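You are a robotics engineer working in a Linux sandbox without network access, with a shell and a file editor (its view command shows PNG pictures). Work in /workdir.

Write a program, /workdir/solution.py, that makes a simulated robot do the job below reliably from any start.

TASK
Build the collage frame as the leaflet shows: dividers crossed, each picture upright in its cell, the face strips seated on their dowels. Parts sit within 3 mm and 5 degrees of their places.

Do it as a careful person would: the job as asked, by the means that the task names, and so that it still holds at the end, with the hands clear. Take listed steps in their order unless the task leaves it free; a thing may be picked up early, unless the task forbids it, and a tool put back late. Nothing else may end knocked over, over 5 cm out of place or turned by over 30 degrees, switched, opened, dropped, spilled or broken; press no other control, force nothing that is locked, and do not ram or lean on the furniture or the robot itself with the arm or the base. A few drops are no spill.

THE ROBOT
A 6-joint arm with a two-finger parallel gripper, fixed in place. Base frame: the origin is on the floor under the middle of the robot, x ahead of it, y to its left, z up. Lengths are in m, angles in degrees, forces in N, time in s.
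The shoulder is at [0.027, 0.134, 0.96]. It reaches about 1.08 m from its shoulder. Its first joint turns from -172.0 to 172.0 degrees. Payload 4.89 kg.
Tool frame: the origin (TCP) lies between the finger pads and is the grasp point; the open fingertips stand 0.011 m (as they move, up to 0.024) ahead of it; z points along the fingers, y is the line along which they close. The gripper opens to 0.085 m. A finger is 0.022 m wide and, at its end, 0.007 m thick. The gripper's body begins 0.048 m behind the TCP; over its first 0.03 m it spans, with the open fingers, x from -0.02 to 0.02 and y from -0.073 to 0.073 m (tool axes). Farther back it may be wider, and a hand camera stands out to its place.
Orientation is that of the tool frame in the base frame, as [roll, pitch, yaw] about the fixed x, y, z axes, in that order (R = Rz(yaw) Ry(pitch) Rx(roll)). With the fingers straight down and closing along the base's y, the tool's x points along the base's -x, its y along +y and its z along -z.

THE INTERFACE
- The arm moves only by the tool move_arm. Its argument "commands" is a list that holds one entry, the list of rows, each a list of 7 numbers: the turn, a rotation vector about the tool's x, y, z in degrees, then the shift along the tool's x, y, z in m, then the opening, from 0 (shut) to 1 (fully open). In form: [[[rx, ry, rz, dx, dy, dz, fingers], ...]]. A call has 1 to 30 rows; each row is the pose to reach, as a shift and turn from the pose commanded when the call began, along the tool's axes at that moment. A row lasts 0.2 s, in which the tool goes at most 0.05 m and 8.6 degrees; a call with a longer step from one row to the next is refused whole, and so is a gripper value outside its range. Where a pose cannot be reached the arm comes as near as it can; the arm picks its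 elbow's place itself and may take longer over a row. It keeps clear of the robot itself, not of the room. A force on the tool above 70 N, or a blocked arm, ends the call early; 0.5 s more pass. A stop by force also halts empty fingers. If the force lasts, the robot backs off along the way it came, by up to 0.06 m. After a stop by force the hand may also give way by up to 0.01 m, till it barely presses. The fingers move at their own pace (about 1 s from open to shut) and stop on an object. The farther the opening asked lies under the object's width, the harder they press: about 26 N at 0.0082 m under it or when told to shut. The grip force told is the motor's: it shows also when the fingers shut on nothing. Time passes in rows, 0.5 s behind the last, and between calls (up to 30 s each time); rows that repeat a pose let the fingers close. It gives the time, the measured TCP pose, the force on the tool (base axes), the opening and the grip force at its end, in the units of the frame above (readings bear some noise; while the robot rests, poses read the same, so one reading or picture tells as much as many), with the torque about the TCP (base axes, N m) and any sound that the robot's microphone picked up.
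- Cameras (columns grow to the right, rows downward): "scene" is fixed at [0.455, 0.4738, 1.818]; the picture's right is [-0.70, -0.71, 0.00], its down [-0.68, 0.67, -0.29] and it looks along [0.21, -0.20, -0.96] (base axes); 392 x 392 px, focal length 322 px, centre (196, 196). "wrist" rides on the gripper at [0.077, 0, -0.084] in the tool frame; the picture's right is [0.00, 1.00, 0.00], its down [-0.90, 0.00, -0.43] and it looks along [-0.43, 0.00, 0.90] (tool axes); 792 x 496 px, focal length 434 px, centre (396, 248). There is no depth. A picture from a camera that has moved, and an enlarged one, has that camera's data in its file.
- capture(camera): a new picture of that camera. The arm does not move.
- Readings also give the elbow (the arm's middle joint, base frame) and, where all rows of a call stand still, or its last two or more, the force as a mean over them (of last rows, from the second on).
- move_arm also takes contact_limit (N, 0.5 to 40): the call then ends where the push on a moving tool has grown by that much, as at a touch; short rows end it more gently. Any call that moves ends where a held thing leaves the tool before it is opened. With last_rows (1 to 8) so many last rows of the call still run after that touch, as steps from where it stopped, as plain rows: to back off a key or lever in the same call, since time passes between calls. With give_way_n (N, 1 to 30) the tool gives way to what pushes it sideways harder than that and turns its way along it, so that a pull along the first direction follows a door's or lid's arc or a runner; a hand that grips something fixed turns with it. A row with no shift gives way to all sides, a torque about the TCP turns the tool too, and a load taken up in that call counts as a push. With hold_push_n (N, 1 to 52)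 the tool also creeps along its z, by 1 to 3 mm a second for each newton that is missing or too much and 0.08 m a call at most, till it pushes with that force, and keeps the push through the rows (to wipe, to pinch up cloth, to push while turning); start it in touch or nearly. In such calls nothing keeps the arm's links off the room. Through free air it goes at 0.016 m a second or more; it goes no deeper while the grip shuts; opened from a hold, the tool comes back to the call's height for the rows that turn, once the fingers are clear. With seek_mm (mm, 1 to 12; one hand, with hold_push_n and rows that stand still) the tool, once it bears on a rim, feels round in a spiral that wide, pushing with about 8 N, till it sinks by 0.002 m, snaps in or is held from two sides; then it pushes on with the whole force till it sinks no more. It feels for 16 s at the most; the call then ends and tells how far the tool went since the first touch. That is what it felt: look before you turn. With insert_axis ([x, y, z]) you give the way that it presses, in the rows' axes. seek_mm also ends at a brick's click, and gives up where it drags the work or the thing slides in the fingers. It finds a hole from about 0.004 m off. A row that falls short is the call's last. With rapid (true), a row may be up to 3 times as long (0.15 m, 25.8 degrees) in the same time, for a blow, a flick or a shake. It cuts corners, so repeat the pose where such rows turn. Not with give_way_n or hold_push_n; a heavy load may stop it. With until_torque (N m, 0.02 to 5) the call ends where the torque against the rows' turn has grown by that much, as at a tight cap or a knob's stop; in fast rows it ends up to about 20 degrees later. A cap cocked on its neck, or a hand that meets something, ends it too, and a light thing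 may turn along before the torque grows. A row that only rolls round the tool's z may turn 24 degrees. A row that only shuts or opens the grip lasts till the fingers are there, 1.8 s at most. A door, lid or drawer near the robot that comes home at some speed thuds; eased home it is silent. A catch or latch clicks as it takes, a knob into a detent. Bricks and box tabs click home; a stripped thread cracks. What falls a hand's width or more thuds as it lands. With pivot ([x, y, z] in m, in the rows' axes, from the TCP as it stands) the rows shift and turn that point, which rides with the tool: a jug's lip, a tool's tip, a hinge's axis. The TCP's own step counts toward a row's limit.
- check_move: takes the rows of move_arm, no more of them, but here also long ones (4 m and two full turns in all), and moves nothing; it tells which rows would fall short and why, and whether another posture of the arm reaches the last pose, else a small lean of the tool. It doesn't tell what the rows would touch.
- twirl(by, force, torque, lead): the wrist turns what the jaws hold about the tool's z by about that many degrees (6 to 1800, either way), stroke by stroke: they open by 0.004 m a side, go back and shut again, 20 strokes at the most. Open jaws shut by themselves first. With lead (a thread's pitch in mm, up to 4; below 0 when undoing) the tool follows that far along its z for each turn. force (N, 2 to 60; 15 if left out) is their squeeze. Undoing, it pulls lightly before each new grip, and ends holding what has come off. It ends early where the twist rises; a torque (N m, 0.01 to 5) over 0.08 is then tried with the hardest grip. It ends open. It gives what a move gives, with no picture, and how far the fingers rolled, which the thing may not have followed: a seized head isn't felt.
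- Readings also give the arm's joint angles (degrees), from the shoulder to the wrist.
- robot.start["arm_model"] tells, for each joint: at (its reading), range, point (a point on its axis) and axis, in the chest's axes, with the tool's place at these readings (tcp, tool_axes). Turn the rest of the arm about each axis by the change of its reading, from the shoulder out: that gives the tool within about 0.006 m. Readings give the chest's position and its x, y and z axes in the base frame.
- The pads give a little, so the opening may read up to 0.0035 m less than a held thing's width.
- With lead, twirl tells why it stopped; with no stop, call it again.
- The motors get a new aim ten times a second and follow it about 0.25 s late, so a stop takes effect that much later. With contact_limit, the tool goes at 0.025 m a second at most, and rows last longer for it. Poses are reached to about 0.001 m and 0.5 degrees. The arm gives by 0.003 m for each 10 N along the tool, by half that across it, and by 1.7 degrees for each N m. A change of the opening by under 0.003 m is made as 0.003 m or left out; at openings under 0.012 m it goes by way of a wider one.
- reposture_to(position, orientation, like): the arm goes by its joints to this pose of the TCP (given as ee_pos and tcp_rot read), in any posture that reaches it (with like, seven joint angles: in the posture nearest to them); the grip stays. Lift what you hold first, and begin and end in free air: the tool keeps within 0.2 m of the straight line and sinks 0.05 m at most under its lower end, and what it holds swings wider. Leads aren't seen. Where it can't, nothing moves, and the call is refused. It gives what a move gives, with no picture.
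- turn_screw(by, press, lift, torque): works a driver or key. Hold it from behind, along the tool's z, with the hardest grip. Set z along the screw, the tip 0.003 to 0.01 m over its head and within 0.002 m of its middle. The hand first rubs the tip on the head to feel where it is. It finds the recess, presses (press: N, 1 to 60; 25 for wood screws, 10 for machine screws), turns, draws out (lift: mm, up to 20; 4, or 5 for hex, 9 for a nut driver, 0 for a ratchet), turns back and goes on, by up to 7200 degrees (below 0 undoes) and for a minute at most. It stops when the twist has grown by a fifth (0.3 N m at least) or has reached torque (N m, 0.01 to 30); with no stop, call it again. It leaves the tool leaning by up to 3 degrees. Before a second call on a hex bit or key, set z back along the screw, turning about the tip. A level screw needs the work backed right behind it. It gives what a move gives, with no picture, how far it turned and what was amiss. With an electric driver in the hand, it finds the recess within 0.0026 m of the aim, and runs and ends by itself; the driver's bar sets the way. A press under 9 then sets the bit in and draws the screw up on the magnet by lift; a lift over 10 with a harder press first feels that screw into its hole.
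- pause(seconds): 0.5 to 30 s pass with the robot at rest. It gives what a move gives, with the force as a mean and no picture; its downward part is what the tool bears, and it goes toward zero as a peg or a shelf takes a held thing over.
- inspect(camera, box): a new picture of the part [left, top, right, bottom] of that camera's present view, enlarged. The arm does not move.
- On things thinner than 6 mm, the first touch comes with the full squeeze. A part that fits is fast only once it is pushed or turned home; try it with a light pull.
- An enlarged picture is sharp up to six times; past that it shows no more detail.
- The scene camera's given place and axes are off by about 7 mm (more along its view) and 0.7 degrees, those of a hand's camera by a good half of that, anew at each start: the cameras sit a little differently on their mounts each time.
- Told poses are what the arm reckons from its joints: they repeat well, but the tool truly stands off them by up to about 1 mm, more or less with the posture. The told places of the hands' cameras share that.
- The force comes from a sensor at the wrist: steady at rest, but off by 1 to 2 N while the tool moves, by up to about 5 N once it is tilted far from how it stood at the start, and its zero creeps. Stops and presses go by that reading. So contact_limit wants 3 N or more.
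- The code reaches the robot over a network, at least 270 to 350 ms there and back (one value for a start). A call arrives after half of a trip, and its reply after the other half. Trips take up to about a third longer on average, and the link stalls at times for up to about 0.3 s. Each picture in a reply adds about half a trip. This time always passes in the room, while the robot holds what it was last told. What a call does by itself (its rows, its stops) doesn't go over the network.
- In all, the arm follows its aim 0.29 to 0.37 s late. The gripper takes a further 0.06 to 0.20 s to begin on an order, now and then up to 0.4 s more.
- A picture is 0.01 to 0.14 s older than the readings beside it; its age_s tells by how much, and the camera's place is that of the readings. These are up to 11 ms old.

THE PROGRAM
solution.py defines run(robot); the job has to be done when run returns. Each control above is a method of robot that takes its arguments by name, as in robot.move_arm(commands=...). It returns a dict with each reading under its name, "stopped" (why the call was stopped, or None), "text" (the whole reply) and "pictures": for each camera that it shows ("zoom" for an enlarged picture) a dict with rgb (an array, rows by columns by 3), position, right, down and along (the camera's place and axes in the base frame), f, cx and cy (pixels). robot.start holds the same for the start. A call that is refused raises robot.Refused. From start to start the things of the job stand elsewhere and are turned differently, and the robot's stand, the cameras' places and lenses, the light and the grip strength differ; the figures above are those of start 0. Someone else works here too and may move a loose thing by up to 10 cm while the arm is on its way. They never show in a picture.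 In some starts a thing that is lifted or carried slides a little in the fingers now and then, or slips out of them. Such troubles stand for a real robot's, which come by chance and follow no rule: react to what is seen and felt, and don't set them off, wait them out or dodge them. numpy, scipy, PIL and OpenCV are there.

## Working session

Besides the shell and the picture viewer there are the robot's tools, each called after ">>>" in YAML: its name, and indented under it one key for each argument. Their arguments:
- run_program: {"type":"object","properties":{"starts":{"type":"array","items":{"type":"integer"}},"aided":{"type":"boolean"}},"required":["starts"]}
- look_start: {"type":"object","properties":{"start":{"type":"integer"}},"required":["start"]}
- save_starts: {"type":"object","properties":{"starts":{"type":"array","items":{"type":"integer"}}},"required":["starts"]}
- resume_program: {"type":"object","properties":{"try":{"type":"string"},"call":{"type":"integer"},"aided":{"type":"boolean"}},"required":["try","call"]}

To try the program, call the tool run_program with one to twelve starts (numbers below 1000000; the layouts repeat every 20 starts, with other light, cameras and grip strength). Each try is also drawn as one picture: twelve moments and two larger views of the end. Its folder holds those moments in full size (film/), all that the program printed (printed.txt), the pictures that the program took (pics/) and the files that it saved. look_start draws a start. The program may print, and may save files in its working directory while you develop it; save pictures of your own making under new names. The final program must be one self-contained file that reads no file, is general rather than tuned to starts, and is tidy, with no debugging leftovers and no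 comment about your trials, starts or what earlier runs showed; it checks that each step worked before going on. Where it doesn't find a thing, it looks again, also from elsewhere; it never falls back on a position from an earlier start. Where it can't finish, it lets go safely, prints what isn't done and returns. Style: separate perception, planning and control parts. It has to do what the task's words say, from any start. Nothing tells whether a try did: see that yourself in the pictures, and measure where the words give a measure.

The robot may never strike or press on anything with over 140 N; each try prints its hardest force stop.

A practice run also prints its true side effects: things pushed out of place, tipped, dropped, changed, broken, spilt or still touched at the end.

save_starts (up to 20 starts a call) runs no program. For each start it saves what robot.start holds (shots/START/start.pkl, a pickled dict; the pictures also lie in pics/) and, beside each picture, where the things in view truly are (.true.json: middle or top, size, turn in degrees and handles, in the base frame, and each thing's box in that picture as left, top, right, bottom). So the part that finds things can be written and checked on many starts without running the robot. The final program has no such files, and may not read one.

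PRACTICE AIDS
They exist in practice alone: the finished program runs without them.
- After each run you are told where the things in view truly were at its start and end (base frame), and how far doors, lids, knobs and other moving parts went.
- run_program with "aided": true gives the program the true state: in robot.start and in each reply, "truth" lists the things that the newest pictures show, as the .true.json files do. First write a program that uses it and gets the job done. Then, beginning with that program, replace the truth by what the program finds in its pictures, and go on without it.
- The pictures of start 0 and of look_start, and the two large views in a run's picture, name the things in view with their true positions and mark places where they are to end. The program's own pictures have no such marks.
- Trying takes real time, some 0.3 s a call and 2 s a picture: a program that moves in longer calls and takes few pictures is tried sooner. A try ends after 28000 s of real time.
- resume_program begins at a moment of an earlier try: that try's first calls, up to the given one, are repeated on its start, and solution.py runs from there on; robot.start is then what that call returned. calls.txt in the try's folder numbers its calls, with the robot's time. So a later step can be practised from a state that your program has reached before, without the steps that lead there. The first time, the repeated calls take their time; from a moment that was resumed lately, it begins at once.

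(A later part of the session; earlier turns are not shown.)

```bash
cd /workdir; cat dev/p4_kin.py dev/p4b_route.py dev/p4c_grasp.py
```

```text
# ======================================================================================
# Planning: reach, clearance, viewpoints and routes
# ======================================================================================

class Kinematics:
    """Closed-form kinematics of the arm, with its lengths taken from the robot's own model."""

    def __init__(self, start):
        model = start["arm_model"]
        real = [0, 1, 3, 4, 5, 6]
        points = np.array(model["point"])[real] + start["chest position"]
        axes = np.array(model["axis"])[real]
        tcp = np.array(model["tcp"]) + start["chest position"]
        side = unit(axes[1])
        in_plane = points - np.outer((points - points[0]) @ side, side)
        self.base = points[0]
        self.offset = (points[5] - points[0]) @ side
        self.upper = np.linalg.norm(in_plane[2] - in_plane[1])
        self.fore = np.linalg.norm(in_plane[3] - in_plane[2])
        self.link = (points[5] - points[4]) @ -axes[4]
        self.hand = (tcp - points[4]) @ axes[5]
        self.limits = np.array(model["range"])[real] + [4.0, -4.0]
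        self.limits[2, 0] = 14.0

    def joints(self, tool):
        """Joint angles (degrees) of the elbow-up posture, or None out of reach."""
        x, z = tool[:3, 0], tool[:3, 2]
        wrist = tool[:3, 3] - self.hand * z - self.base
        radius = np.hypot(wrist[0], wrist[1])
        if radius < self.offset + 0.12:
            return None
        pan = np.arctan2(wrist[1], wrist[0]) - np.arcsin(self.offset / radius)
        out, side = np.array([np.cos(pan), np.sin(pan), 0.0]), np.array([-np.sin(pan), np.cos(pan), 0.0])
        if abs(z @ side) > 0.93:
            return None
        link = unit(np.cross(z, side))
        reach, height = (wrist - self.link * link) @ out, (wrist - self.link * link)[2]
        cosine = (reach ** 2 + height ** 2 - self.upper ** 2 - self.fore ** 2) / (2 * self.upper * self.fore)
        if abs(cosine) > 1.0:
            return None
        elbow = np.arccos(cosine)
        lift = np.arctan2(reach, height) - np.arctan2(self.fore * np.sin(elbow), self.upper + self.fore * cosine)
        bend = lift + elbow + np.arctan2(link[2], link @ out)
        roll = np.arctan2(-x @ np.cross(z, link), -x @ link)
        angles = np.degrees([pan, lift, elbow, bend, np.arccos(z @ side), roll])
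        inside = np.all(angles >= self.limits[:, 0]) and np.all(angles <= self.limits[:, 1])
        return angles if inside else None

    def forward(self, angles):
        """The tool's pose, and the middles of the arm's bulky joints near the hand."""
        pan, lift, elbow, bend, swing, roll = np.radians(angles)
        out, side = np.array([np.cos(pan), np.sin(pan), 0.0]), np.array([-np.sin(pan), np.cos(pan), 0.0])
        forearm_end = (self.base + self.upper * (np.sin(lift) * out + np.cos(lift) * Z)
                       + self.fore * (np.sin(lift + elbow) * out + np.cos(lift + elbow) * Z))
        rise = bend - lift - elbow
        link = np.cos(rise) * out + np.sin(rise) * Z
        z = np.cos(swing) * side + np.sin(swing) * np.cross(side, link)
        x = -np.cos(roll) * link - np.sin(roll) * np.cross(z, link)
        corner = forearm_end + self.offset * side
        wrist = corner + self.link * link
        tool = pose(np.column_stack([x, np.cross(z, x), z]), wrist + self.hand * z)
        return tool, np.array([forearm_end, (forearm_end + corner) / 2, corner, (corner + wrist) / 2, wrist])


@lru_cache(maxsize=None)
def hand_outline(millimetres):
    """Points along the hand's edges at this opening, in the tool's axes."""
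    return np.vstack([Shape(finger_solids(millimetres * MM)).outline, Shape(PALM, spacing=12 * MM).outline])


def hand_points(width, held=None):
    points = hand_outline(int(round(width / MM)))
    return points if held is None else np.vstack([points, apply(held.pose, held.kind.shape.outline)])


WRIST_RADIUS = 0.068    # of the room that each of the wrist's joints takes up
SIGHT_TILT = 15.5       # degrees between the fingers and the middle of the camera's unobstructed field
TRAVEL_HEIGHT = 0.028   # of the lowest point of hand and load, above the case's rim
APPROACH = 0.04         # the last, guarded stretch of the way to a part
RELEASE = 0.008         # how much wider than a part the fingers open to let go of it


class Planner:
    """Finds poses and routes that the arm can reach without touching anything."""

    def __init__(self, start, optics, bench):
        self.kinematics, self.optics, self.bench = Kinematics(start), optics, bench

    def room(self, tool, points, obstacles, enough=0.01):
        """The clearance of these points of the tool, and of the wrist; -1 out of reach."""
        angles = self.kinematics.joints(tool)
        if angles is None:
            return -1.0
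        wrist = obstacles.clearance(self.kinematics.forward(angles)[1], WRIST_RADIUS + enough) - WRIST_RADIUS
        return min(obstacles.clearance(apply(tool, points), enough), wrist)

    def viewpoint(self, point, distance, heading, tilt):
        """A free pose that looks at the point, as nearly as may be from the side asked for."""
        obstacles, hand = self.bench.obstacles(), hand_points(FULL_OPENING)
        changes = itertools.product(range(-180, 180, 15), range(-12, 49, 6), (0, 0.04, 0.08))
        for swing, lean, back in sorted(changes, key=lambda c: abs(c[0]) / 4 + abs(c[1]) + 300 * c[2]):
            tool = hand_turn(heading + swing, tilt + lean - SIGHT_TILT)
            sight = self.optics.mount[:3, 3] + (distance + back) * turn(Y, -SIGHT_TILT)[:3, 2]
            tool[:3, 3] = point - tool[:3, :3] @ sight
            if self.room(tool, hand, obstacles, 0.03) >= 0.03 and self.kinematics.joints(shift(0.01) @ tool) is not None:
                return tool
        return None

    def aloft(self, tool, points):
        """The pose straight above, at which it is safe to travel."""
        return raised(tool, max(self.bench.case[2, 3] + TRAVEL_HEIGHT - apply(tool, points)[:, 2].min(), 0.0))

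    def sweep(self, a, b):
        """Poses along a straight line, turning the way that the joints allow; None if out of reach."""
        first, last = self.kinematics.joints(a), self.kinematics.joints(b)
        if first is None or last is None:
            return None
        for count in range(int(gap(a, b)[0] / 0.035) + 1, 200):
            path = [pose(self.kinematics.forward(first + (last - first) * share)[0][:3, :3], blend(a, b, share)[:3, 3])
                    for share in np.linspace(0, 1, count + 1)]
            if max(gap(p, q)[1] for p, q in zip(path, path[1:])) < 7.5:
                return path[1:]
        return None

    def route(self, start, goal, points):
        """Poses that lead up, across and down to the goal; None if there is no way."""
        obstacles, up, over = self.bench.obstacles(), self.aloft(start, points), self.aloft(goal, points)
        middle = self.sweep(up, over)
        if middle is None:
            return None
        middle = middle[(len(middle) - 1) // 2]
        for back, rise in ((0, 0), (0, 0.03), (0.08, 0), (0.08, 0.04), (0.16, 0.03), (0.16, 0.1), (0.05, 0.2)):
            via = self.aloft(shift(-back, 0, rise) @ middle, points)
            legs = [self.sweep(up, via), self.sweep(via, over)] if back or rise else [self.sweep(up, over)]
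            if all(legs) and all(self.room(tool, points, obstacles, 0.004) >= 0.004 for leg in legs for tool in leg):
                return straight(start, up, 0.015) + sum(legs, []) + straight(over, goal, 0.02)
        return None


def straight(a, b, step):
    """Poses from a (left out) to b, this far apart."""
    distance, angle = gap(a, b)
    count = int(np.ceil(max(distance / step, angle / 6) - 1e-3))
    return [blend(a, b, (k + 1) / count) for k in range(count)]


# ======================================================================================
# Planning: grasps
# ======================================================================================

@dataclass(frozen=True)
class Handling:
    """How one family of parts is held and put in (mm)."""

    depths: tuple       # of the fingertips below the part's top, the best first
    plays: tuple        # between each pad and the part on the way down
    end_in_view: float  # where its end should be along the tool's x, for the hand camera to see it
    hover: float        # above its seat, while it is lined up
    aside: float        # outward of its seat, while it is measured
    let_go: float       # the most that it may be above its seat when the fingers open
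    looseness: float    # its play in its seat, as a multiple of a divider's
    via: tuple = ()     # (y, z) from its seat on the way down, to pass its neighbours' mitres


HANDLING = {"divider": Handling((10, 8, 6), (6, 3.5, 2), 70, 17, 12, 2, 1.0),
            "block": Handling((7, 5.5), (8, 5, 3), 70, 21, 0, 10, 1.7),
            "strip": Handling((12.5, 11), (7, 4, 2.5), 86, 21, 33, 4, 2.0, ((-3, 21), (-3, 12), (0, 12)))}
PLAIN_GRASP = 6.0       # a grasp that costs more is only used to put the part down for a better one
TOPPLE_TILTS = (18, 21, 25)     # degrees above level that tip over a divider standing on a pad
RESTING_TILT = 7                # at which it neither tips nor slides
PITCHES = (0, 8, -8, 16, -16, 25, -25, 35, 45, 60)
SIDE_DEPTHS = {"divider": (6, 4.5, 3.0, 2.4), "block": (12, 8), "strip": (20, 17)}

# How a part may be let go on its way to upright, the best first. It falls onto the nearest face from there.
STOPOVERS = {"divider": [turn(X, roll) for roll in (0, 90, -90, 135, -135)],
             "block": [np.eye(4)] + [turn(axis, way * tilt) for tilt in (15, 30, 90, 100) for axis in (X, Y) for way in both(1)],
             "strip": [turn(X, roll) for roll in (0, 12, -12, 24, -24, 32, 40, 90, 104, 110, 115, 180)]}


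@dataclass
class Grasp:
    hold: np.ndarray    # the tool in the part's axes
    width: float
    opening: float
    cost: float


def grip_box(kind, inward):
    """Middle and size of what the pads close on, and the depths to go to. An upturned strip offers its narrow underside."""
    if kind.family == "strip" and inward[2] > 0:
        return DOWEL_Y * MM * Y, kind.size - 6 * MM * Y, (6, 4.5)
    return np.zeros(3), kind.size, HANDLING[kind.family].depths if inward[2] else SIDE_DEPTHS[kind.family]


def make_hold(kind, inward, closing, depth, offset, pitch):
    """The tool's pose in the part's axes, with the fingertips this deep under the face that they pass."""
    along, (middle, size, _) = np.cross(closing, inward), grip_box(kind, inward)
    tips = pose(np.column_stack([along, closing, inward]), middle + offset * along + (depth - abs(inward @ size) / 2) * inward)
    return tips @ turn(Y, pitch) @ shift(z=-fingertip(abs(closing @ size)))


def lowest_axis(p):
    """That of a part's axes which points down the most."""
    return min((X, -X, Y, -Y, Z, -Z), key=lambda axis: p[2, :3] @ axis)


def lies_flat(part):
    """Whether it is a divider that lies on one of its faces."""
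    return part.kind.family == "divider" and lowest_axis(part.pose)[1] != 0


def grasps(kind, inward, centred=False):
    """The ways to take a part with the fingers pointing about along one of its axes, the best first."""
    handling, found = HANDLING[kind.family], []
    _, size, depths = grip_box(kind, inward)
    for closing in (X, -X, Y, -Y, Z, -Z):
        width, length = abs(closing @ size), abs(np.cross(closing, inward) @ size)
        if closing @ inward or width > 0.06:
            continue
        best = max(length / 2 - handling.end_in_view * MM, 0.0) * (inward[2] < 0)
        offsets = [x for x in best + spread(0.12, 0.008) if abs(x) < max(length / 2 - 0.012, MM)]
        for (deep, depth), (tight, play), offset, pitch in itertools.product(
                enumerate(depths), enumerate(handling.plays), (0, -0.004, 0.004) if centred else offsets, (0,) if centred else PITCHES):
            cost = deep + 1.2 * tight + abs(pitch) / 5 + max(offset - best, 4 * (best - offset)) / 0.016
            found.append((cost, closing, depth * MM, offset, pitch, width, width + 2 * play * MM))
    for cost, closing, depth, offset, pitch, width, opening in sorted(found, key=lambda g: g[0]):
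        yield Grasp(make_hold(kind, inward, closing, depth, offset, pitch), width, opening, cost)


def seats_of(place):
    return [place.seat, place.seat @ turn(Z, 180)] if place.kind.family == "divider" else [place.seat]


class GraspPlanner(Planner):
    """Chooses how to take a part, and how to bring it to its place."""

    def can_hold(self, p, grasp, obstacles, margin=1.5 * MM):
        """Whether the hand has room at a part at p, and on the last stretch of the way there."""
        tool, hand = p @ grasp.hold, hand_points(grasp.opening)
        return (self.room(tool, hand, obstacles) >= margin and self.room(tool, hand_points(grasp.width), obstacles) > 0
                and self.room(tool @ shift(z=-APPROACH), hand, obstacles) >= margin
                and self.kinematics.joints(shift(0.004, 0, 0.06) @ tool) is not None)

    def difficulty(self, part):
        """The cost of the best plain grasp that the part offers where it lies."""
        obstacles, plain = self.bench.obstacles(part), itertools.takewhile(lambda g: g.cost < PLAIN_GRASP, grasps(part.kind, -Z))
        if lean_of(part.pose[:3, 2]) > 55:
            return lean_of(part.pose[:3, 2])
        return next((grasp.cost for grasp in plain if self.can_hold(part.pose, grasp, obstacles)), PLAIN_GRASP)

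    def release_height(self, kind, seat, hold, width, obstacles):
        """The least height above its seat at which the hand has room with this part; None if it is too high."""
        tool = self.bench.case @ seat @ hold
        hand = np.vstack([hand_points(width), hand_points(width + RELEASE)])
        if self.kinematics.joints(shift(0.004, 0, 0.06) @ tool) is None:
            return None
        heights = np.arange(0, HANDLING[kind.family].let_go + 0.1, 0.5) * MM
        if self.room(raised(tool, heights[-1]), hand, obstacles) < 0.6 * MM:
            return None
        return next(h for h in heights if self.room(raised(tool, h), hand, obstacles) >= 0.6 * MM)

    def direct_grasp(self, part, place, obstacles):
        """(grasp, seat) to bring the part straight to its place, or None."""
        best, least = None, PLAIN_GRASP
        if lean_of(part.pose[:3, 2]) > 55:
            return None
        for grasp in itertools.takewhile(lambda g: g.cost < least, grasps(part.kind, -Z)):
            if not self.can_hold(part.pose, grasp, obstacles):
                continue
            tight = 3 - min(self.room(part.pose @ grasp.hold, hand_points(grasp.opening), obstacles) / MM, 3)
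            for seat in seats_of(place):
                height = self.release_height(part.kind, seat, grasp.hold, grasp.width, obstacles)
                if height is not None:
                    rolls = [self.kinematics.joints(p @ grasp.hold)[5] for p in (part.pose, self.bench.case @ seat)]
                    cost = grasp.cost + tight + 0.1 * height / MM + np.abs(rolls).sum() / 400
                    if cost < least:
                        best, least = (grasp, seat), cost
        return best

    def free_spots(self, part, stance, obstacles):
        """Poses in this stance, for a strip on the rails and else on the mat, with room around; the nearest first."""
        kind, on_rails = part.kind, part.kind.family == "strip"
        body = np.vstack([solid.corners for solid in kind.shape.solids[:2 if on_rails else None]])
        stance = raised(stance, (RAIL_TOP if on_rails else MAT) - apply(stance, body)[:, 2].min())
        if on_rails:
            spots = [shift(0, y * MM) @ turn(Z, way) @ stance for y in range(200, 385, 12) for way in (0, 180)]
        else:
            spots = [shift(x * MM, y * MM) @ turn(Z, way) @ stance for way in range(0, 360, 45)
                     for x in range(-165, 76, 24) for y in range(-390, 391, 30)]
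            spots = [p for p in spots if np.all(np.abs(apply(p, body)[:, :2] + (0.035, 0)) < (0.155, 0.42))]
        spots = [self.bench.case @ spot for spot in spots]
        spots.sort(key=lambda p: np.linalg.norm(p[:3, 3] - part.pose[:3, 3]) + np.abs(p[:3, 0] - part.pose[:3, 0]).sum() / 20)
        room = 0.004 if on_rails else 0.012
        return [p for p in spots if obstacles.clearance(apply(p, kind.shape.outline) + room * Z, room) > 0.95 * room]

    def parking(self, part, place, grasp, spots, obstacles):
        """One of the spots at which the part can be let go with this grasp, and taken well again; or None."""
        grasp = replace(grasp, opening=grasp.width + RELEASE)
        for drop in (0.0, 2 * MM, 4 * MM) if spots and lean_of(spots[0][:3, 2]) > 1 else (0.0,):
            for p in itertools.islice((p for p in spots[:150] if self.can_hold(raised(p, drop), grasp, obstacles, 0.6 * MM)), 30):
                if lean_of(p[:3, 2]) > 1 or self.direct_grasp(replace(part, pose=p), place, obstacles):
                    return raised(p, drop)
        return None

    def detour(self, part, place, obstacles):
        """(grasp, spot) to put the part down in a better stance or where there is more room; or None."""
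        kind = part.kind
        options = list(grasps(kind, lowest_axis(part.pose)))
        possible = lru_cache(None)(lambda k: self.can_hold(part.pose, options[k], obstacles, 0.6 * MM))
        for stance in (s for s in STOPOVERS[kind.family] if lean_of(s[:3, 2]) < lean_of(part.pose[:3, 2]) + 20):
            lowest = apply(stance, kind.shape.corners)[:, 2].min() - (0.016 if kind.family == "strip" else 0.003)
            clear = (k for k, g in enumerate(options) if lean_of(-(stance @ g.hold)[:3, 2]) < 74
                     and apply(stance @ g.hold, hand_points(g.width))[:, 2].min() > lowest and possible(k))
            chosen = [options[k] for k in itertools.islice(clear, 0, 24, 3)]
            spots = self.free_spots(part, stance, obstacles) if chosen else []
            for grasp in chosen:
                spot = self.parking(part, place, grasp, spots, obstacles)
                if spot is not None:
                    return grasp, spot
        return None

    def edge_grasp(self, part, obstacles):
        """A grasp across the middle of a divider that lies flat, or None."""
        if not lies_flat(part):
            return None
        options = [g for g in grasps(part.kind, lowest_axis(part.pose), centred=True) if self.can_hold(part.pose, g, obstacles, 0.3 * MM)]
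        return min(options, key=lambda g: g.cost + abs(self.kinematics.joints(part.pose @ g.hold)[5]) / 400, default=None)

    def upswing(self, held):
        """How to swing the fingers up till a divider, held by its edges, would topple towards the palm; or None.

        Gives a function for the tool's pose at a tilt above level. The divider's lower edge comes onto the lower pad."""
        obstacles, points, way = self.bench.obstacles(), hand_points(0.024, held), np.sign(held.pose[1, 2])
        for height, y, pointing in itertools.product(np.arange(0.17, 0.36, 0.02), (0.28, -0.25, 0.0), (135, 120, 150, -135, 105)):
            point = apply(self.bench.case, (-0.08, y, MAT + height))
            start = shift(*point) @ hand_turn(heading_of(point - self.kinematics.base) + pointing - 90 * way)

            def tilted(tilt):
                return start @ turn(X, -way * (90 + tilt))

            if all(self.room(tilted(tilt), points, obstacles, 0.02) >= 0.02 for tilt in range(max(TOPPLE_TILTS), -91, -5)):
                return tilted
        return None

    def slide_out(self, part, obstacles):
        """(tool, move) to press the shut fingers on a hemmed-in part and draw it to where it can be gripped; or None."""
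        inward, heading = lowest_axis(part.pose), heading_of(part.pose[:3, 0])
        top, options = apply(part.pose, -inward * part.kind.size / 2), list(grasps(part.kind, inward, centred=True))
        outline = apply(raised(part.pose, 2 * MM), part.kind.shape.outline)
        for distance, way in itertools.product((0.012, 0.018, 0.03), (90, -90, 0, 180, 45, -45, 135, -135)):
            move = distance * turn(Z, heading + way)[:3, 0]
            stations = np.outer((0.3, 0.6, 1.0), move)
            if (apply(inverse(self.bench.case), outline + move)[:, 0].min() < TABLE_FRONT + 0.005
                    or any(obstacles.clearance(outline + station) < 0 for station in stations)
                    or not any(self.can_hold(shift(*move) @ part.pose, grasp, obstacles, 0.6 * MM) for grasp in options)):
                continue
            for lead, twist in itertools.product((0.0, 0.003), (0, 180, 90, 270)):
                tool = shift(*top + lead * unit(move)) @ hand_turn(heading + twist) @ shift(z=-fingertip(0))
                if all(self.room(shift(*station) @ tool, hand_points(0), obstacles) > 1.5 * MM for station in (0 * move, *stations)):
                    return tool, move
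        return None
```

```bash
cd /workdir; cat dev/p5_arm.py dev/p6_job.py
```

```text
# ======================================================================================
# Control: the arm
# ======================================================================================

class Mishap(Exception):
    """A step did not go as planned; it is worth looking again and trying anew."""


class Arm:
    """Moves the tool to poses in the base frame."""

    def __init__(self, robot):
        self.robot, self.opening = robot, FULL_OPENING
        self.note(robot.start)
        self.aim = self.tool    # the commanded pose, from which the rows count
        self.grip = None        # the width of what it holds

    def note(self, reply):
        self.tool, self.width, self.force = told_tool(reply), reply["gripper_width"], np.array(reply["force"])

    def spans(self, width):
        """Whether the fingers stand as they would on a thing of this width."""
        return max(width - 5 * MM, 1.2 * MM) < self.width < width + 2.5 * MM

    def follow(self, path, **options):
        """Runs through the poses. Returns why it was stopped, or None."""
        for first in range(0, len(path), 30):
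            stretch = path[first:first + 30]
            steps = [to_twist(inverse(self.aim) @ tool) for tool in stretch]
            rows = [np.r_[np.degrees(t[3:]), t[:3], self.opening / FULL_OPENING].tolist() for t in steps]
            try:
                reply = self.robot.move_arm(commands=[rows], **options)
            except self.robot.Refused as refusal:
                raise Mishap(f"a move was refused ({refusal})") from refusal
            self.note(reply)
            distance, angle = gap(stretch[-1], self.tool)
            astray = reply["stopped"] or distance > 1.5 * MM or angle > 0.8
            self.aim = blend(stretch[-1], self.tool, 1.0 if astray else 0.25)
            if self.grip and not self.spans(self.grip):
                self.grip = None
                raise Mishap("the part slipped out of the fingers")
            if reply["stopped"]:
                return reply["stopped"]
        return None

    def move(self, goal, step=0.015):
        return self.follow(straight(self.aim, goal, step) + [goal])

    def feel(self, goal, limit=5.0, step=0.004, via=()):
        """Goes straight to the goal unless it touches something. Returns whether it was stopped."""
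        corners = [self.aim, *via, goal]
        path = [tool for a, b in zip(corners, corners[1:]) for tool in straight(a, b, step) + [b]]
        return self.follow(path, contact_limit=limit) is not None

    def settle(self, goal):
        for _ in range(3):
            distance, angle = gap(self.tool, goal)
            if distance > 0.8 * MM or angle > 0.5:
                self.move(goal)

    def line_up(self, goal, misfit):
        """Comes down to the goal till misfit(tool) is about 1 or less. Returns whether it touched something.

        The arm moves in whole millimetres and half degrees. A small wobble on the way changes what is left over."""
        above = raised(goal, 0.009)
        for attempt in range(20):
            roll, pitch = turn(X, (-2.5, 2.5)[attempt % 2]), turn(Y, (1.7, -1.7)[attempt % 2])
            wobble = [above, above @ roll, above @ roll @ pitch, above @ pitch] if attempt else []
            if self.follow(straight(self.aim, above, 0.005) + wobble + [above] + straight(above, goal, 0.003) + [goal], contact_limit=5.0):
                return True
            if misfit(self.tool) < 1 + attempt / 15:
                break
        return False

    def set_opening(self, width):
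        self.opening, self.grip = float(np.clip(width, 0.0, FULL_OPENING)), None
        self.follow([self.aim] * (3 + int(abs(self.width - self.opening) / 0.015)))

    def close_on(self, width):
        """Shuts the fingers. Returns whether they hold a thing of this width."""
        self.set_opening(0.0)
        self.grip = width if self.spans(width) else None
        return self.grip is not None

    def picture(self):
        return self.robot.capture(camera="wrist")["pictures"]["wrist"]


# ======================================================================================
# Control: looking about
# ======================================================================================

BENCH_GUESS = shift(0.72, 0.17, 0.769)      # only tells where to look first
SEARCH = [(0.04, 0.0), (0.04, 0.25), (0.04, -0.25), (-0.12, 0.12), (-0.12, -0.12), (0.04, 0.5), (0.04, -0.5)]
CALIBRATION = [(0.0, 0.13, 0.29, 0, 10), (0.08, 0.0, 0.27, 90, 20), (0.0, 0.0, 0.25, 160, 0), (0.0, 0.0, 0.23, 0, 32),
               (0.0, -0.13, 0.29, 0, 10), (-0.11, 0.0, 0.28, -100, 15)]
SURVEY = ([(-0.13, y, 0, 5) for y in (-0.38, -0.14, 0.14, 0.40)] + [(0.07, y, 0, 12) for y in (0.45, 0.22, -0.20, -0.40)]
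          + [(x, y, heading, 15) for x, y, heading in ((-0.10, -0.42, -80), (0.0, -0.25, -80), (-0.12, -0.08, -80),
                                                       (-0.12, 0.12, 80), (0.0, 0.28, 80), (-0.10, 0.42, 80), (0.0, 0.52, 70))])
AROUND = [(-0.05, 0.0, 0, -5), (0.05, 0.0, 0, 25), (0.0, 0.06, 70, 22), (0.0, -0.06, -70, 22)]


class Scout:
    """Carries the hand camera about and keeps the picture of the bench up to date."""

    def __init__(self, robot):
        self.arm, self.optics, self.bench = Arm(robot), Optics(robot.start), Bench(BENCH_GUESS)
        self.planner = GraspPlanner(robot.start, self.optics, self.bench)
        self.held = None    # the part in the hand, with its pose in the tool's axes

    def travel(self, goal):
        points = hand_points(max(self.arm.width, self.arm.opening), self.held)
        path = self.planner.route(self.arm.aim, goal, points)
        if path is None:
            raise Mishap("found no free way for the arm")
        stopped = self.arm.follow(path + [goal])
        if stopped:
            raise Mishap(f"the arm was stopped on its way ({stopped})")

    def look(self):
        return View(self.arm.picture(), self.optics, self.arm.tool, self.arm.width)

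    def look_at(self, sights):
        """Views of (point, distance, heading, tilt), as far as they can be reached."""
        views = []
        for sight in sights:
            tool = self.planner.viewpoint(*sight)
            if tool is not None and self.planner.route(self.arm.aim, tool, hand_points(self.arm.opening)):
                self.travel(tool)
                views.append(self.look())
        return views

    def locate_case(self):
        """Finds the case and calibrates the hand camera on it."""
        for distance, (x, y) in itertools.product((0.5, 0.42), SEARCH):
            self.bench.case = BENCH_GUESS
            for view in self.look_at([(BENCH_GUESS[:3, 3] + (x, y, 0), distance, 0, 12)]):
                rough = find_case(view, BENCH_GUESS[2, 3])
                if rough is not None:
                    self.bench.case = rough
                    views = self.look_at([(apply(rough, (x, y, 0)), *sight) for x, y, *sight in CALIBRATION])
                    case = calibrate(self.optics, views, rough)
                    if case is not None:
                        self.bench.case = case
                        return views
        raise Mishap("the frame's case was not found")

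    def measure_case(self, views, in_front=()):
        case = track_case(views, self.bench, in_front)
        if case is not None:
            self.bench.case = case

    def survey(self, swing=0):
        sights = [(apply(self.bench.case, (x, y, MAT)), 0.35, heading + swing, tilt) for x, y, heading, tilt in SURVEY]
        return self.look_at(sights)

    def take_stock(self, views, least=GOOD_FIT):
        find_bars(views, self.bench, least)
        find_blocks(views, self.bench, least - 0.08)

    def look_closely(self, p, distance=0.22):
        """Views of a part at p from two sides, with its length across the picture."""
        outward = heading_of(p[:3, 3] - self.planner.kinematics.base)
        heading = outward + (heading_of(p[:3, 0]) - outward) % 180 - 90
        return self.look_at([(p[:3, 3], distance, heading, tilt) for tilt in (-12, 32)])

    def search_around(self, point):
        """Looks anew at everything near a point, and for whatever is missing there."""
        outward = heading_of(point - self.planner.kinematics.base)
        views = self.look_at([(point + (x, y, 0), 0.3, outward + heading, tilt) for x, y, heading, tilt in AROUND])
        self.measure_case(views)
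        for part in [part for part in self.bench.loose if np.linalg.norm(part.pose[:3, 3] - point) < 0.16]:
            self.update(part, find_again(facing(views, part.kind, part.pose, 4), part, self.bench))
        self.take_stock(views, (FAINT_FIT + GOOD_FIT) / 2)

    def update(self, part, seen):
        """Replaces what was known of a part by what was seen of it, which may be nothing."""
        self.bench.loose = [other for other in self.bench.loose
                            if other is not part and not (seen and seen.picture and other.picture is seen.picture)]
        if seen:
            self.bench.loose.append(seen)

    def awkwardness(self, part):
        """What lies on the frame has to go first; what is hemmed in or has to be turned over goes last."""
        on_frame = np.all(np.abs(apply(inverse(self.bench.case), part.pose[:3, 3])[:2]) < (0.11, 0.13))
        return -1.0 if on_frame else self.planner.difficulty(part) + (part.merit < GOOD_FIT + 0.15) / 2

    def find(self, place):
        """A part for this place, measured from close by. Looks further and further if need be."""
        for attempt in range(5):
            part = min(filter(place.takes, self.bench.loose), key=self.awkwardness, default=None)
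            if part is None:
                views = self.survey(swing=25 * (attempt % 3 - 1))
                self.measure_case(views)
                self.take_stock(views, FAINT_FIT)
                continue
            seen = find_again(self.look_closely(part.pose), part, self.bench)
            self.update(part, seen)
            if seen and place.takes(seen):
                return seen
            self.search_around(part.pose[:3, 3])
        raise Mishap(f"no {place.name} was found")
```

```bash
cd /workdir; cat dev/p7_build.py; cat dev/d_log.py dev/ev.py dev/lib.py
```

```text
# ======================================================================================
# Control: handling the parts
# ======================================================================================

# Where to aim (mm along and across a divider, degrees) when it has not gone in at the first try.
NUDGES = np.array([(0, 0, 0), (0, 0, 0), (0.5, 0, 0), (-0.5, 0, 0), (0, 0.35, 0), (0, -0.35, 0),
                   (0, 0, 0.2), (0, 0, -0.2), (1, 0, 0), (-1, 0, 0)])


def height_above(kind, p, seat):
    """How far the highest corner of a part at p is above where it would be in its seat."""
    return (apply(p, kind.shape.corners) - apply(seat, kind.shape.corners))[:, 2].max()


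def misfit(kind, p, seat):
    """How far the underside of a part at p lies beside its seat, in units of what is good enough."""
    ends = np.array([(x, 0, -1) for x in both(1)]) * kind.size / 2
    if kind.family == "strip":
        ends = np.array([(x, DOWEL_Y * MM, -(9 + DOWEL_LENGTH) * MM) for x in kind.marks])
    return np.max(np.abs(apply(inverse(seat) @ p, ends) - ends)[:, :2] / (0.3 * MM, 0.24 * MM))


class Handler(Scout):
    """Picks parts up, turns them over and puts them down."""

    @property
    def carried(self):
        """The held part, with its pose in the base frame."""
        return replace(self.held, pose=self.arm.tool @ self.held.pose)

    def check_hold(self):
        """Measures how the part sits in the fingers. Returns the view."""
        view = self.look()
        fit = track_held(view, self.held)
        if fit.quality < 0.45:
            raise Mishap(f"the {self.held.name} is not in the fingers as it should be")
        self.held.pose = inverse(view.tool) @ fit.pose
        return view

    def check_picture(self, view):
        """Makes sure that a block in the fingers shows the picture that it was taken for, and the right way up."""
        part, doubt = read_block([view], self.carried.pose) or (None, 0.0)
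        if doubt < -1.0 and (part.picture is not self.held.picture or gap(part.pose, self.carried.pose)[1] > 90):
            self.held = replace(part, pose=inverse(view.tool) @ part.pose)
            raise Mishap("the block in the fingers is not what it was taken for")

    def check_lying(self, part):
        """Makes sure that the part still lies where it was seen, and measures it once more."""
        fit = track_part(self.look(), part, self.bench.solids(part))
        if fit.quality < 0.25 or gap(fit.pose, part.pose)[0] > 3 * MM:
            raise Mishap(f"the {part.name} has moved")
        part.pose = fit.pose

    def pick(self, part, grasp):
        arm, deeper = self.arm, 1.5 * MM if lies_flat(part) else 0.0
        self.travel(part.pose @ grasp.hold @ shift(z=-APPROACH))
        arm.set_opening(grasp.opening)
        self.check_lying(part)
        tool = part.pose @ grasp.hold
        arm.settle(tool @ shift(z=-APPROACH))
        if arm.feel(tool @ shift(z=deeper), limit=4.0) and gap(arm.tool, tool)[0] > 2 * MM:
            raise Mishap(f"the fingers met something on their way to the {part.name}")
        if not arm.close_on(grasp.width):
            raise Mishap(f"the fingers did not close on the {part.name}")
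        self.bench.loose.remove(part)
        self.held = replace(part, pose=inverse(grasp.hold))
        arm.move(raised(arm.aim, 0.025), step=0.006)

    def release(self):
        """Lets go and draws the fingers back."""
        self.held = None
        self.arm.set_opening(min(self.arm.width + RELEASE, FULL_OPENING))
        self.arm.move(self.arm.aim @ shift(z=-0.03), step=0.008)

    def lower(self, spot, deeper=0.0):
        """Brings the held part down to this pose, or till it touches."""
        tool = spot @ inverse(self.held.pose)
        self.travel(raised(tool, 0.02))
        self.arm.feel(raised(tool, -deeper), limit=5.0, step=0.0025)

    def put_down(self, spot):
        self.lower(spot, deeper=3 * MM if lean_of(spot[:3, 2]) < 1 else 0.0)
        self.bench.loose.append(self.carried)
        self.release()

    def parking(self, place):
        """A spot at which to put the held part down as it is held, if possible upright."""
        part, obstacles = self.carried, self.bench.obstacles()
        grasp = Grasp(inverse(self.held.pose), self.arm.width, self.arm.width + RELEASE, 0.0)
        for stance in sorted(STOPOVERS[part.kind.family], key=lambda s: lean_of(-(s @ grasp.hold)[:3, 2]) // 30)[:3]:
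            spot = self.planner.parking(part, place, grasp, self.planner.free_spots(part, stance, obstacles), obstacles)
            if spot is not None:
                return spot
        raise Mishap(f"found no room to put the {part.name} down")

    def stand_up(self, part, place, grasp):
        """Takes a flat divider by its edges, lets it topple onto a pad, grips its faces and stands it on the mat."""
        arm, kind = self.arm, part.kind
        self.pick(part, grasp)
        view = self.look()
        self.held.pose = max((self.held.pose, self.held.pose @ turn(X, 180)), key=lambda p: marks_support([view], kind, view.tool @ p, ()))
        tilted = self.planner.upswing(self.held)
        if tilted is None:
            raise Mishap(f"found no room to turn the {part.name}")
        path = [tilted(tilt) for tilt in np.linspace(-90, RESTING_TILT, 20)]
        self.travel(path[0])
        arm.follow(path)
        for peak in TOPPLE_TILTS:
            arm.set_opening(kind.size[2] + 4 * MM)
            arm.follow([tilted(peak - short) for short in (11, 7, 4, 2, 1, 0, 0, 6, 12)] + path[-1:] * 2)
            toppled = arm.close_on(kind.size[1])
            if toppled or not arm.spans(kind.size[2]):
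                break
        arm.follow(path[::-1])
        if not toppled:
            arm.close_on(kind.size[2])
            raise Mishap(f"the {part.name} did not topple in the fingers")
        self.held.pose = inverse(make_hold(kind, -Z, Y, 0.014, 0.0, 0.0))
        self.lower(self.parking(place), deeper=4 * MM)
        arm.set_opening(kind.size[1] + RELEASE)
        arm.close_on(kind.size[1])
        self.bench.loose.append(self.carried)
        self.release()

    def slide(self, part, tool, move):
        """Draws a part along under the shut fingers."""
        arm = self.arm
        self.travel(raised(tool, APPROACH))
        self.check_lying(part)
        arm.set_opening(0.0)
        if not arm.feel(raised(tool, -0.005), limit=4.0):
            raise Mishap(f"the fingers did not meet the {part.name}")
        arm.follow(straight(arm.aim, shift(*move) @ arm.aim, 0.0015), hold_push_n=6.0)
        part.pose = shift(*move) @ part.pose
        arm.move(raised(arm.aim, APPROACH), step=0.008)

    def free_hand(self, place):
        """Puts down whatever is in the fingers, and takes the hand up."""
        if self.held and self.arm.grip:
            try:
                self.arm.move(raised(self.arm.aim, 0.02), step=0.006)
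                self.put_down(self.parking(place))
            except Mishap:
                if self.arm.grip:
                    self.arm.feel(raised(self.arm.aim, self.bench.case[2, 3] + TABLE - self.arm.aim[2, 3]), step=0.005)
        self.release()
        self.arm.move(self.planner.aloft(self.arm.aim, hand_points(FULL_OPENING)))
        self.arm.set_opening(FULL_OPENING)


# ======================================================================================
# Control: building
# ======================================================================================

TRIES = 9   # for each place; turning a part over takes some of them


class Builder(Handler):
    """Takes the parts one by one and puts them in their places."""

    def level_on_rim(self, beside):
        """Presses the held divider on the rim beside its slots, which levels it and tells how deep it is held."""
        arm, on_rim = self.arm, raised(beside, -FLOOR)
        if not arm.feel(raised(on_rim, -0.005) @ inverse(self.held.pose), limit=7.0, step=0.0025):
            raise Mishap(f"the {self.held.name} did not meet the rim")
        self.held.pose = inverse(arm.tool) @ raised(arm.tool @ self.held.pose, (on_rim - arm.tool @ self.held.pose)[2, 3])
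        arm.move(raised(arm.aim, 0.01), step=0.005)

    def insert(self, place, seat):
        """Lines the held part up over its seat and lowers it in."""
        arm, kind, handling = self.arm, place.kind, HANDLING[place.kind.family]
        hover, aside = handling.hover * MM, shift(y=-handling.aside * MM)
        for x, y, yaw in NUDGES * handling.looseness:
            self.travel(raised(self.bench.case @ seat @ aside, hover + 0.009) @ inverse(self.held.pose))
            if kind.family == "divider":
                self.level_on_rim(self.bench.case @ seat @ aside)
            self.measure_case([self.check_hold()], [self.carried])
            hold, target = inverse(self.held.pose), self.bench.case @ seat @ shift(x * MM, y * MM) @ turn(Z, yaw)
            release = self.planner.release_height(kind, seat, hold, arm.grip, self.bench.obstacles())
            if release is None:
                break
            if not arm.line_up(raised(target, hover) @ hold, lambda tool: misfit(kind, tool @ self.held.pose, target)):
                via = [shift(*target[:3, :3] @ (0, y * MM, z * MM - hover)) @ arm.aim for y, z in handling.via]
                arm.feel(raised(arm.aim, release - hover), limit=6.0, step=0.002, via=via)
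            if height_above(kind, arm.tool @ self.held.pose, target) < (handling.let_go + 1.5) * MM:
                return self.release()
            arm.move(raised(arm.aim, hover + 0.009 - (arm.tool @ self.held.pose - target)[2, 3]), step=0.006)
        raise Mishap(f"the {place.name} did not go in")

    def press(self, place):
        """Pushes a part home with the shut fingers."""
        arm, kind, target = self.arm, place.kind, self.bench.target(place)
        spots = {"divider": [(x, 0) for x in both(0.055)], "block": [(0, 0)]}.get(kind.family)
        arm.set_opening(0.0)
        obstacles = self.bench.obstacles()
        for x, y in spots or [(x, DOWEL_Y * MM) for x in kind.marks]:
            top = shift(*apply(target, (x, y, kind.size[2] / 2)))
            tools = [top @ hand_turn(heading_of(target[:3, 0]) + way) @ shift(z=-fingertip(0)) for way in (0, 180, 90, 270)]
            tools = [tool for tool in tools if self.planner.room(raised(tool, 0.012), hand_points(0), obstacles) > 0]
            for tool in sorted(tools, key=lambda t: gap(t, arm.tool)[1])[:1]:
                self.travel(raised(tool, 0.018))
                arm.feel(raised(tool, -0.012), limit=12.0 if spots else 30.0, step=0.003)
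                arm.move(raised(tool, 0.03))

    def seat_height(self, place):
        """Looks how far the part stands above its seat; infinite if it is not there."""
        self.arm.set_opening(FULL_OPENING)
        views = self.look_closely(self.bench.target(place))
        self.measure_case(views, [Part(place.kind, self.bench.target(place))])
        target = self.bench.target(place)
        fit = track_seated(views, Part(place.kind, target), self.bench.solids())
        beside = np.linalg.norm((fit.pose - target)[:2, 3])
        return height_above(place.kind, fit.pose, target) if fit.quality > 0.4 and beside < 3 * MM else np.inf

    def confirm(self, place):
        """Checks that the part is home, and presses it if it is not quite."""
        height = self.seat_height(place)
        if 1.5 * MM < height < 0.012:
            self.press(place)
            height = self.seat_height(place)
        place.filled = height < 2.4 * MM
        if not place.filled:
            self.bench.loose.append(Part(place.kind, self.bench.target(place), place.picture))
            raise Mishap(f"the {place.name} is not seated")

    def advance(self, place):
        """Gets a part into this place, or else into a stance from which that can be done."""
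        self.arm.set_opening(FULL_OPENING)
        part = self.find(place)
        if any(np.less(gap(part.pose, self.bench.case @ seat), (2.5 * MM, 4)).all() for seat in seats_of(place)):
            self.bench.loose.remove(part)
            return self.confirm(place)
        obstacles = self.bench.obstacles(part)
        if plan := self.planner.direct_grasp(part, place, obstacles):
            self.pick(part, plan[0])
            view = self.check_hold()
            if place.picture:
                self.check_picture(view)
            self.insert(place, plan[1])
            self.confirm(place)
        elif grasp := self.planner.edge_grasp(part, obstacles):
            self.stand_up(part, place, grasp)
        elif plan := self.planner.detour(part, place, obstacles):
            self.pick(part, plan[0])
            self.put_down(plan[1])
        elif plan := self.planner.slide_out(part, obstacles):
            self.slide(part, *plan)
        else:
            raise Mishap(f"found no way to take the {part.name}")

    def recover(self, place):
        """Frees the hand and looks at what has become of the things around it."""
        spot = self.arm.tool[:3, 3] + 0.02 * self.arm.tool[:3, 2]
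        self.free_hand(place)
        self.search_around(np.r_[spot[:2], self.bench.case[2, 3] + FLOOR])

    def do_step(self, places):
        """Fills the places of one step of the leaflet. Returns whether they are all filled."""
        tries = dict.fromkeys(places, 0)

        def order(place):
            return tries[place] // 5, min(map(self.awkwardness, filter(place.takes, self.bench.loose)), default=99)

        while waiting := [place for place in places if not place.filled and tries[place] < TRIES]:
            place = min(waiting, key=order)
            tries[place] += 1
            try:
                self.advance(place)
            except Mishap as mishap:
                print(f"{place.name}: {mishap}")
                with suppress(Mishap):
                    self.recover(place)
        return all(place.filled for place in places)

    def build(self):
        views = self.locate_case()
        self.take_stock(views + self.survey())
        for _, places in itertools.groupby(self.bench.places, key=lambda place: place.step):
            if not self.do_step(list(places)):
                break

    def finish(self):
        """Takes the hand well clear of the bench and tells what is left undone."""
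        undone = [place for place in self.bench.places if not place.filled]
        with suppress(Mishap):
            self.free_hand(undone[0] if undone else None)
            self.travel(shift(*self.bench.case[:3, 3] + (-0.2, 0, 0.25)) @ hand_turn())
        print("Not done: " + ", ".join(place.name for place in undone) if undone else "The frame is built.")


def run(robot):
    builder = Builder(robot)
    try:
        builder.build()
    except Mishap as mishap:
        print(mishap)
    finally:
        builder.finish()
# ---- dev hooks
import pickle, time, traceback
_LOG={'views':[],'events':[]}
_T=[0.0]; _N=[0]
def _say(*a):
    line=f'[{_N[0]} {_T[0]:.0f}s] '+' '.join(str(x) for x in a); _LOG['events'].append(line); open('events.txt','a').write(line+'\n')
def _tw(t): return np.r_[t[:3]*1e3,np.degrees(t[3:])].round(2).tolist()
def _wrap(owner,name,after):
    get=(lambda: owner[name]) if isinstance(owner,dict) else (lambda: getattr(owner,name))
    f=get()
    def g(*a,**k):
        r=f(*a,**k); after(r,*a,**k); return r
    if isinstance(owner,dict): owner[name]=g
    else: setattr(owner,name,g)
_G=globals(); _B=[None]
def _c(p): return _tw(to_twist(inverse(_B[0].bench.case)@p))
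def _note(r,s,reply):
    _T[0]=reply['time_s']; _N[0]+=1
    if reply.get('stopped') and 'as much as was asked' not in reply['stopped']: _say('   stopped:',reply['stopped'][:50],reply['force'])
    if 'sound' in reply and reply['sound']: _say('   sound',reply['sound'])
_wrap(Arm,'note',_note)
_TR=[[]]
def _pic(s):
    r=s.robot.capture(camera='wrist'); _N[0]+=1; _TR[0]=r.get('truth',[]); return r['pictures']['wrist']
Arm.picture=_pic
def _true(p):
    if not _TR[0]: return ''
    t=min(_TR[0],key=lambda t:np.linalg.norm(p[:3,3]-t['centre'])); e=(t['centre']-p[:3,3])*1e3
    return 'TRUE d%s dyaw %.1f tilt %s/%.1f'%(e.round(1).tolist(),(t['yaw']-heading_of(p[:3,0])+90)%180-90,t['tilt'],lean_of(p[:3,2])) if np.linalg.norm(e)<40 else 'TRUE none'
_lu=Arm.line_up
def _l(s,goal,m):
    M=[]; r=_lu(s,goal,lambda t:(M.append(round(float(m(t)),1)),m(t))[1]); _say('  line_up',r,M); return r
Arm.line_up=_l
def _look(r,s): r.n=len(_LOG['views']); _LOG['views'].append((cv2.imencode('.png',r.rgb)[1],r.tool,r.width,r.focal,r.centre,s.bench.case.copy(),s.held and (s.held.kind.name,s.held.pose.copy())))
_wrap(Scout,'look',_look)
_wrap(_G,'track_held',lambda r,v,h:_say('  held v%d q%.2f'%(v.n,r.quality),_tw(to_twist(inverse(v.tool)@r.pose@inverse(h.pose))),'w%.1f'%(v.width*1e3),'at',_c(r.pose)[:3],_true(r.pose)))
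_wrap(_G,'track_part',lambda r,v,p,o:_say('  lying v%d q%.2f'%(v.n,r.quality),_tw(to_twist(inverse(p.pose)@r.pose))))
_wrap(_G,'track_case',lambda r,v,b,o=():_say('  case v%d'%v[0].n,r if r is None else _tw(to_twist(inverse(b.case)@r))))
_wrap(_G,'find_again',lambda r,v,p,b:_say(' again',p.name,[x.n for x in v],r and (r.name,round(float(r.merit),2),_c(r.pose),_true(r.pose))))
_wrap(_G,'height_above',lambda r,*a:_say('  height %.1f'%(r*1e3)))
_wrap(Scout,'take_stock',lambda r,s,v,*a:_say('stock',len(s.bench.loose),'missing',[p.name for p in s.bench.missing()]))
#_wrap(Arm,'settle',lambda r,s,g,**k:_say('  settle',_tw(np.r_[(s.tool-g)[:3,3],to_twist(inverse(g)@s.tool)[3:]])))
_wrap(Arm,'feel',lambda r,s,g,**k:_say('  feel',r,((s.tool-g)[:3,3]*1e3).round(1).tolist(),s.force.tolist()))
_wrap(GraspPlanner,'detour',lambda r,*a:_say(' detour',r and (round(r[0].cost,1),_c(r[1]))))
_wrap(GraspPlanner,'slide_out',lambda r,*a:_say(' slide',r and (r[1]*1e3).round(0).tolist()))
_wrap(GraspPlanner,'upswing',lambda r,s,h:_say(' upswing',r and _c(r(0)),h.pose[1,2].round(1)))
_wrap(Builder,'stand_up',lambda r,*a:_say(' STOOD'))
_wrap(Builder,'put_down',lambda r,s,p:_say(' PUT',_c(p)))
_pick=Builder.pick
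def _p(s,part,g,**k): _say('PICK',part.name,'cost %.1f'%g.cost,'open %.0f'%(g.opening*1e3),_tw(to_twist(g.hold@inverse(DOWN)))); return _pick(s,part,g,**k)
Builder.pick=_p
_wrap(Builder,'level_on_rim',lambda r,s,b:_say('  levelled',_tw(to_twist(s.held.pose))[:3]))
_wrap(_G,'track_seated',lambda r,v,p,o:_say('  seat v%d q%.2f'%(v[0].n,r.quality),_tw(to_twist(inverse(p.pose)@r.pose)),_true(r.pose)))
_wrap(Builder,'confirm',lambda r,s,p:_say('SEATED',p.name))
_wrap(Arm,'close_on',lambda r,s,w:r or _say('  close',r,s.width))
_wrap(Builder,'press',lambda r,s,p:_say(' PRESSED'))
_mi=Mishap.__init__
def _m(s,*a): _mi(s,*a); _say('MISHAP',*a)
Mishap.__init__=_m
_bi=Builder.__init__
def _b(s,robot): _bi(s,robot); _B[0]=s
Builder.__init__=_b
_run=run
def run(robot):
    t0=time.time()
    try: _run(robot)
    except Exception: _say(traceback.format_exc()); print(traceback.format_exc()[-100:])
    b=_B[0]; o=b.optics; _LOG['optics']=(o.told_mount,o.error,o.gains,o.level); _LOG['start']={k:v for k,v in robot.start.items()}
    _LOG['filled']=[p.filled for p in b.bench.places]; _LOG['loose']=[(p.kind.name,p.pose,p.picture and p.picture.name) for p in b.bench.loose]; _LOG['case']=b.bench.case
    pickle.dump(_LOG,open('log.pkl','wb'))
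    print('filled',sum(_LOG['filled']),'mishaps',sum('MISHAP' in e for e in _LOG['events']),'real %.0f'%(time.time()-t0))
#!/usr/bin/env python3
"""short digest of a run's events: dev/ev.py 021 [start]"""
import sys,glob,re
for d in sorted(glob.glob(f'/workdir/runs/{sys.argv[1]}_start{sys.argv[2] if len(sys.argv)>2 else "*"}')):
    E=open(d+'/events.txt').read().splitlines(); out=[]; touches=0
    for k,e in enumerate(E):
        m=re.search(r'height (\S+)',e)
        if m and 'feel True' in E[k-1] and float(m[1])>3.5: touches+=1
        if re.search(r'MISHAP|PRESSED|STOOD|slide|detour|Traceback|Error|sound|stock .*missing \[.+\]|again .* None$',e): out.append(re.sub(r'np.float64','',e)[:130])
        if 'SEATED' in e:
            if touches: out.append(f'{e} after {touches} touches')
            touches=0
    print('==',d.split('/')[-1],'seated',sum('SEATED' in e for e in E),E[-1][:14]); print('\n'.join(out[:int(sys.argv[3]) if len(sys.argv)>3 else 24]))
import glob,pickle,sys,os,time
for f in sorted(glob.glob('/workdir/dev/p[0-9]*.py')): exec(compile(open(f).read(),f,'exec'))
sys.path.insert(0,'/workdir/dev')
from mont import mont
np.set_printoptions(precision=4,suppress=True,linewidth=160)
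def load(s):
    o=pickle.load(open(sorted(glob.glob(f'/workdir/runs/0[01][0189]_start{s}/out.pkl'))[-1],'rb'))
    op=Optics(o['start']); V=lambda k:[View(p,op,told_camera(p)@inverse(op.told_mount),.085) for p in o[k]]
    rough=find_case(V('search')[0],.769)
    case=calibrate(op,V('cal')+([V('survey')[k] for k in (1,2,10,11)] if len(o['survey'])==15 and len(o['cal'])==5 else []),rough if rough is not None else shift(*o['F']))
    return o,op,rough,case,V('cal'),V('survey')
def draw(view,items,zoom=3,box=None,pad=25):
    """items: (shape,pose,style[,others]) -> enlarged crop with traced points (green matched / red not)"""
    P=np.vstack([view.project(apply(i[1],i[0].corners)) for i in items])
    l,t=np.maximum(P.min(0)-pad,0).astype(int); r,b=np.minimum(P.max(0)+pad,view.rgb.shape[1::-1]).astype(int)
    if box is not None: l,t,r,b=box
    if r-l<10 or b-t<10: return None
    im=cv2.resize(np.ascontiguousarray(view.rgb[t:b,l:r]),None,fx=zoom,fy=zoom,interpolation=cv2.INTER_CUBIC)
    for it in items:
        line=trace(view,it[0],it[1],it[2],it[3] if len(it)>3 else ())
        if not len(line.local): continue
        off,w=find_edges(view,it[2],line,2)
        for p,o_,w_ in zip(line.pixels,off,w):
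            c=(0,255,0) if w_>.5 and abs(o_)<1.2 else (255,0,0) if w_<=.5 else (255,0,255)
            cv2.circle(im,tuple((((p-[l,t])+.5)*zoom*8-4).astype(int)),8,c,-1,shift=3)
    return im
KINDS={k.name:k for k in (LONG_DIVIDER,SHORT_DIVIDER,LONG_STRIP,SHORT_STRIP,BLOCK)}
def loadlog(run):
    L=pickle.load(open(sorted(glob.glob(f'/workdir/runs/{run}*/log.pkl'))[-1],'rb'))
    op=Optics(L['start']); op.told_mount,op.error,op.gains,op.level=L['optics']
    vs=[]
    for png,tool,width,f,c,case,held in L['views']:
        v=View.__new__(View); v.optics=op; v.width=width; v.rgb=cv2.imdecode(png,1); v.focal=f; v.centre=c; v.tool=tool; v.case=case
        v.held=held and Part(KINDS[held[0]],held[1]); vs.append(v)
    return L,op,vs
def save(name,ims,cols=2):
    ims=[i for i in ims if i is not None]
    h=max(i.shape[0] for i in ims); w=max(i.shape[1] for i in ims); rows=(len(ims)+cols-1)//cols
    M=np.zeros((h*rows,w*cols,3),np.uint8)
    for k,i in enumerate(ims): M[k//cols*h:k//cols*h+i.shape[0],k%cols*w:k%cols*w+i.shape[1]]=i
    cv2.imwrite(f'/workdir/tmp/{name}.png',M[...,::-1])
```

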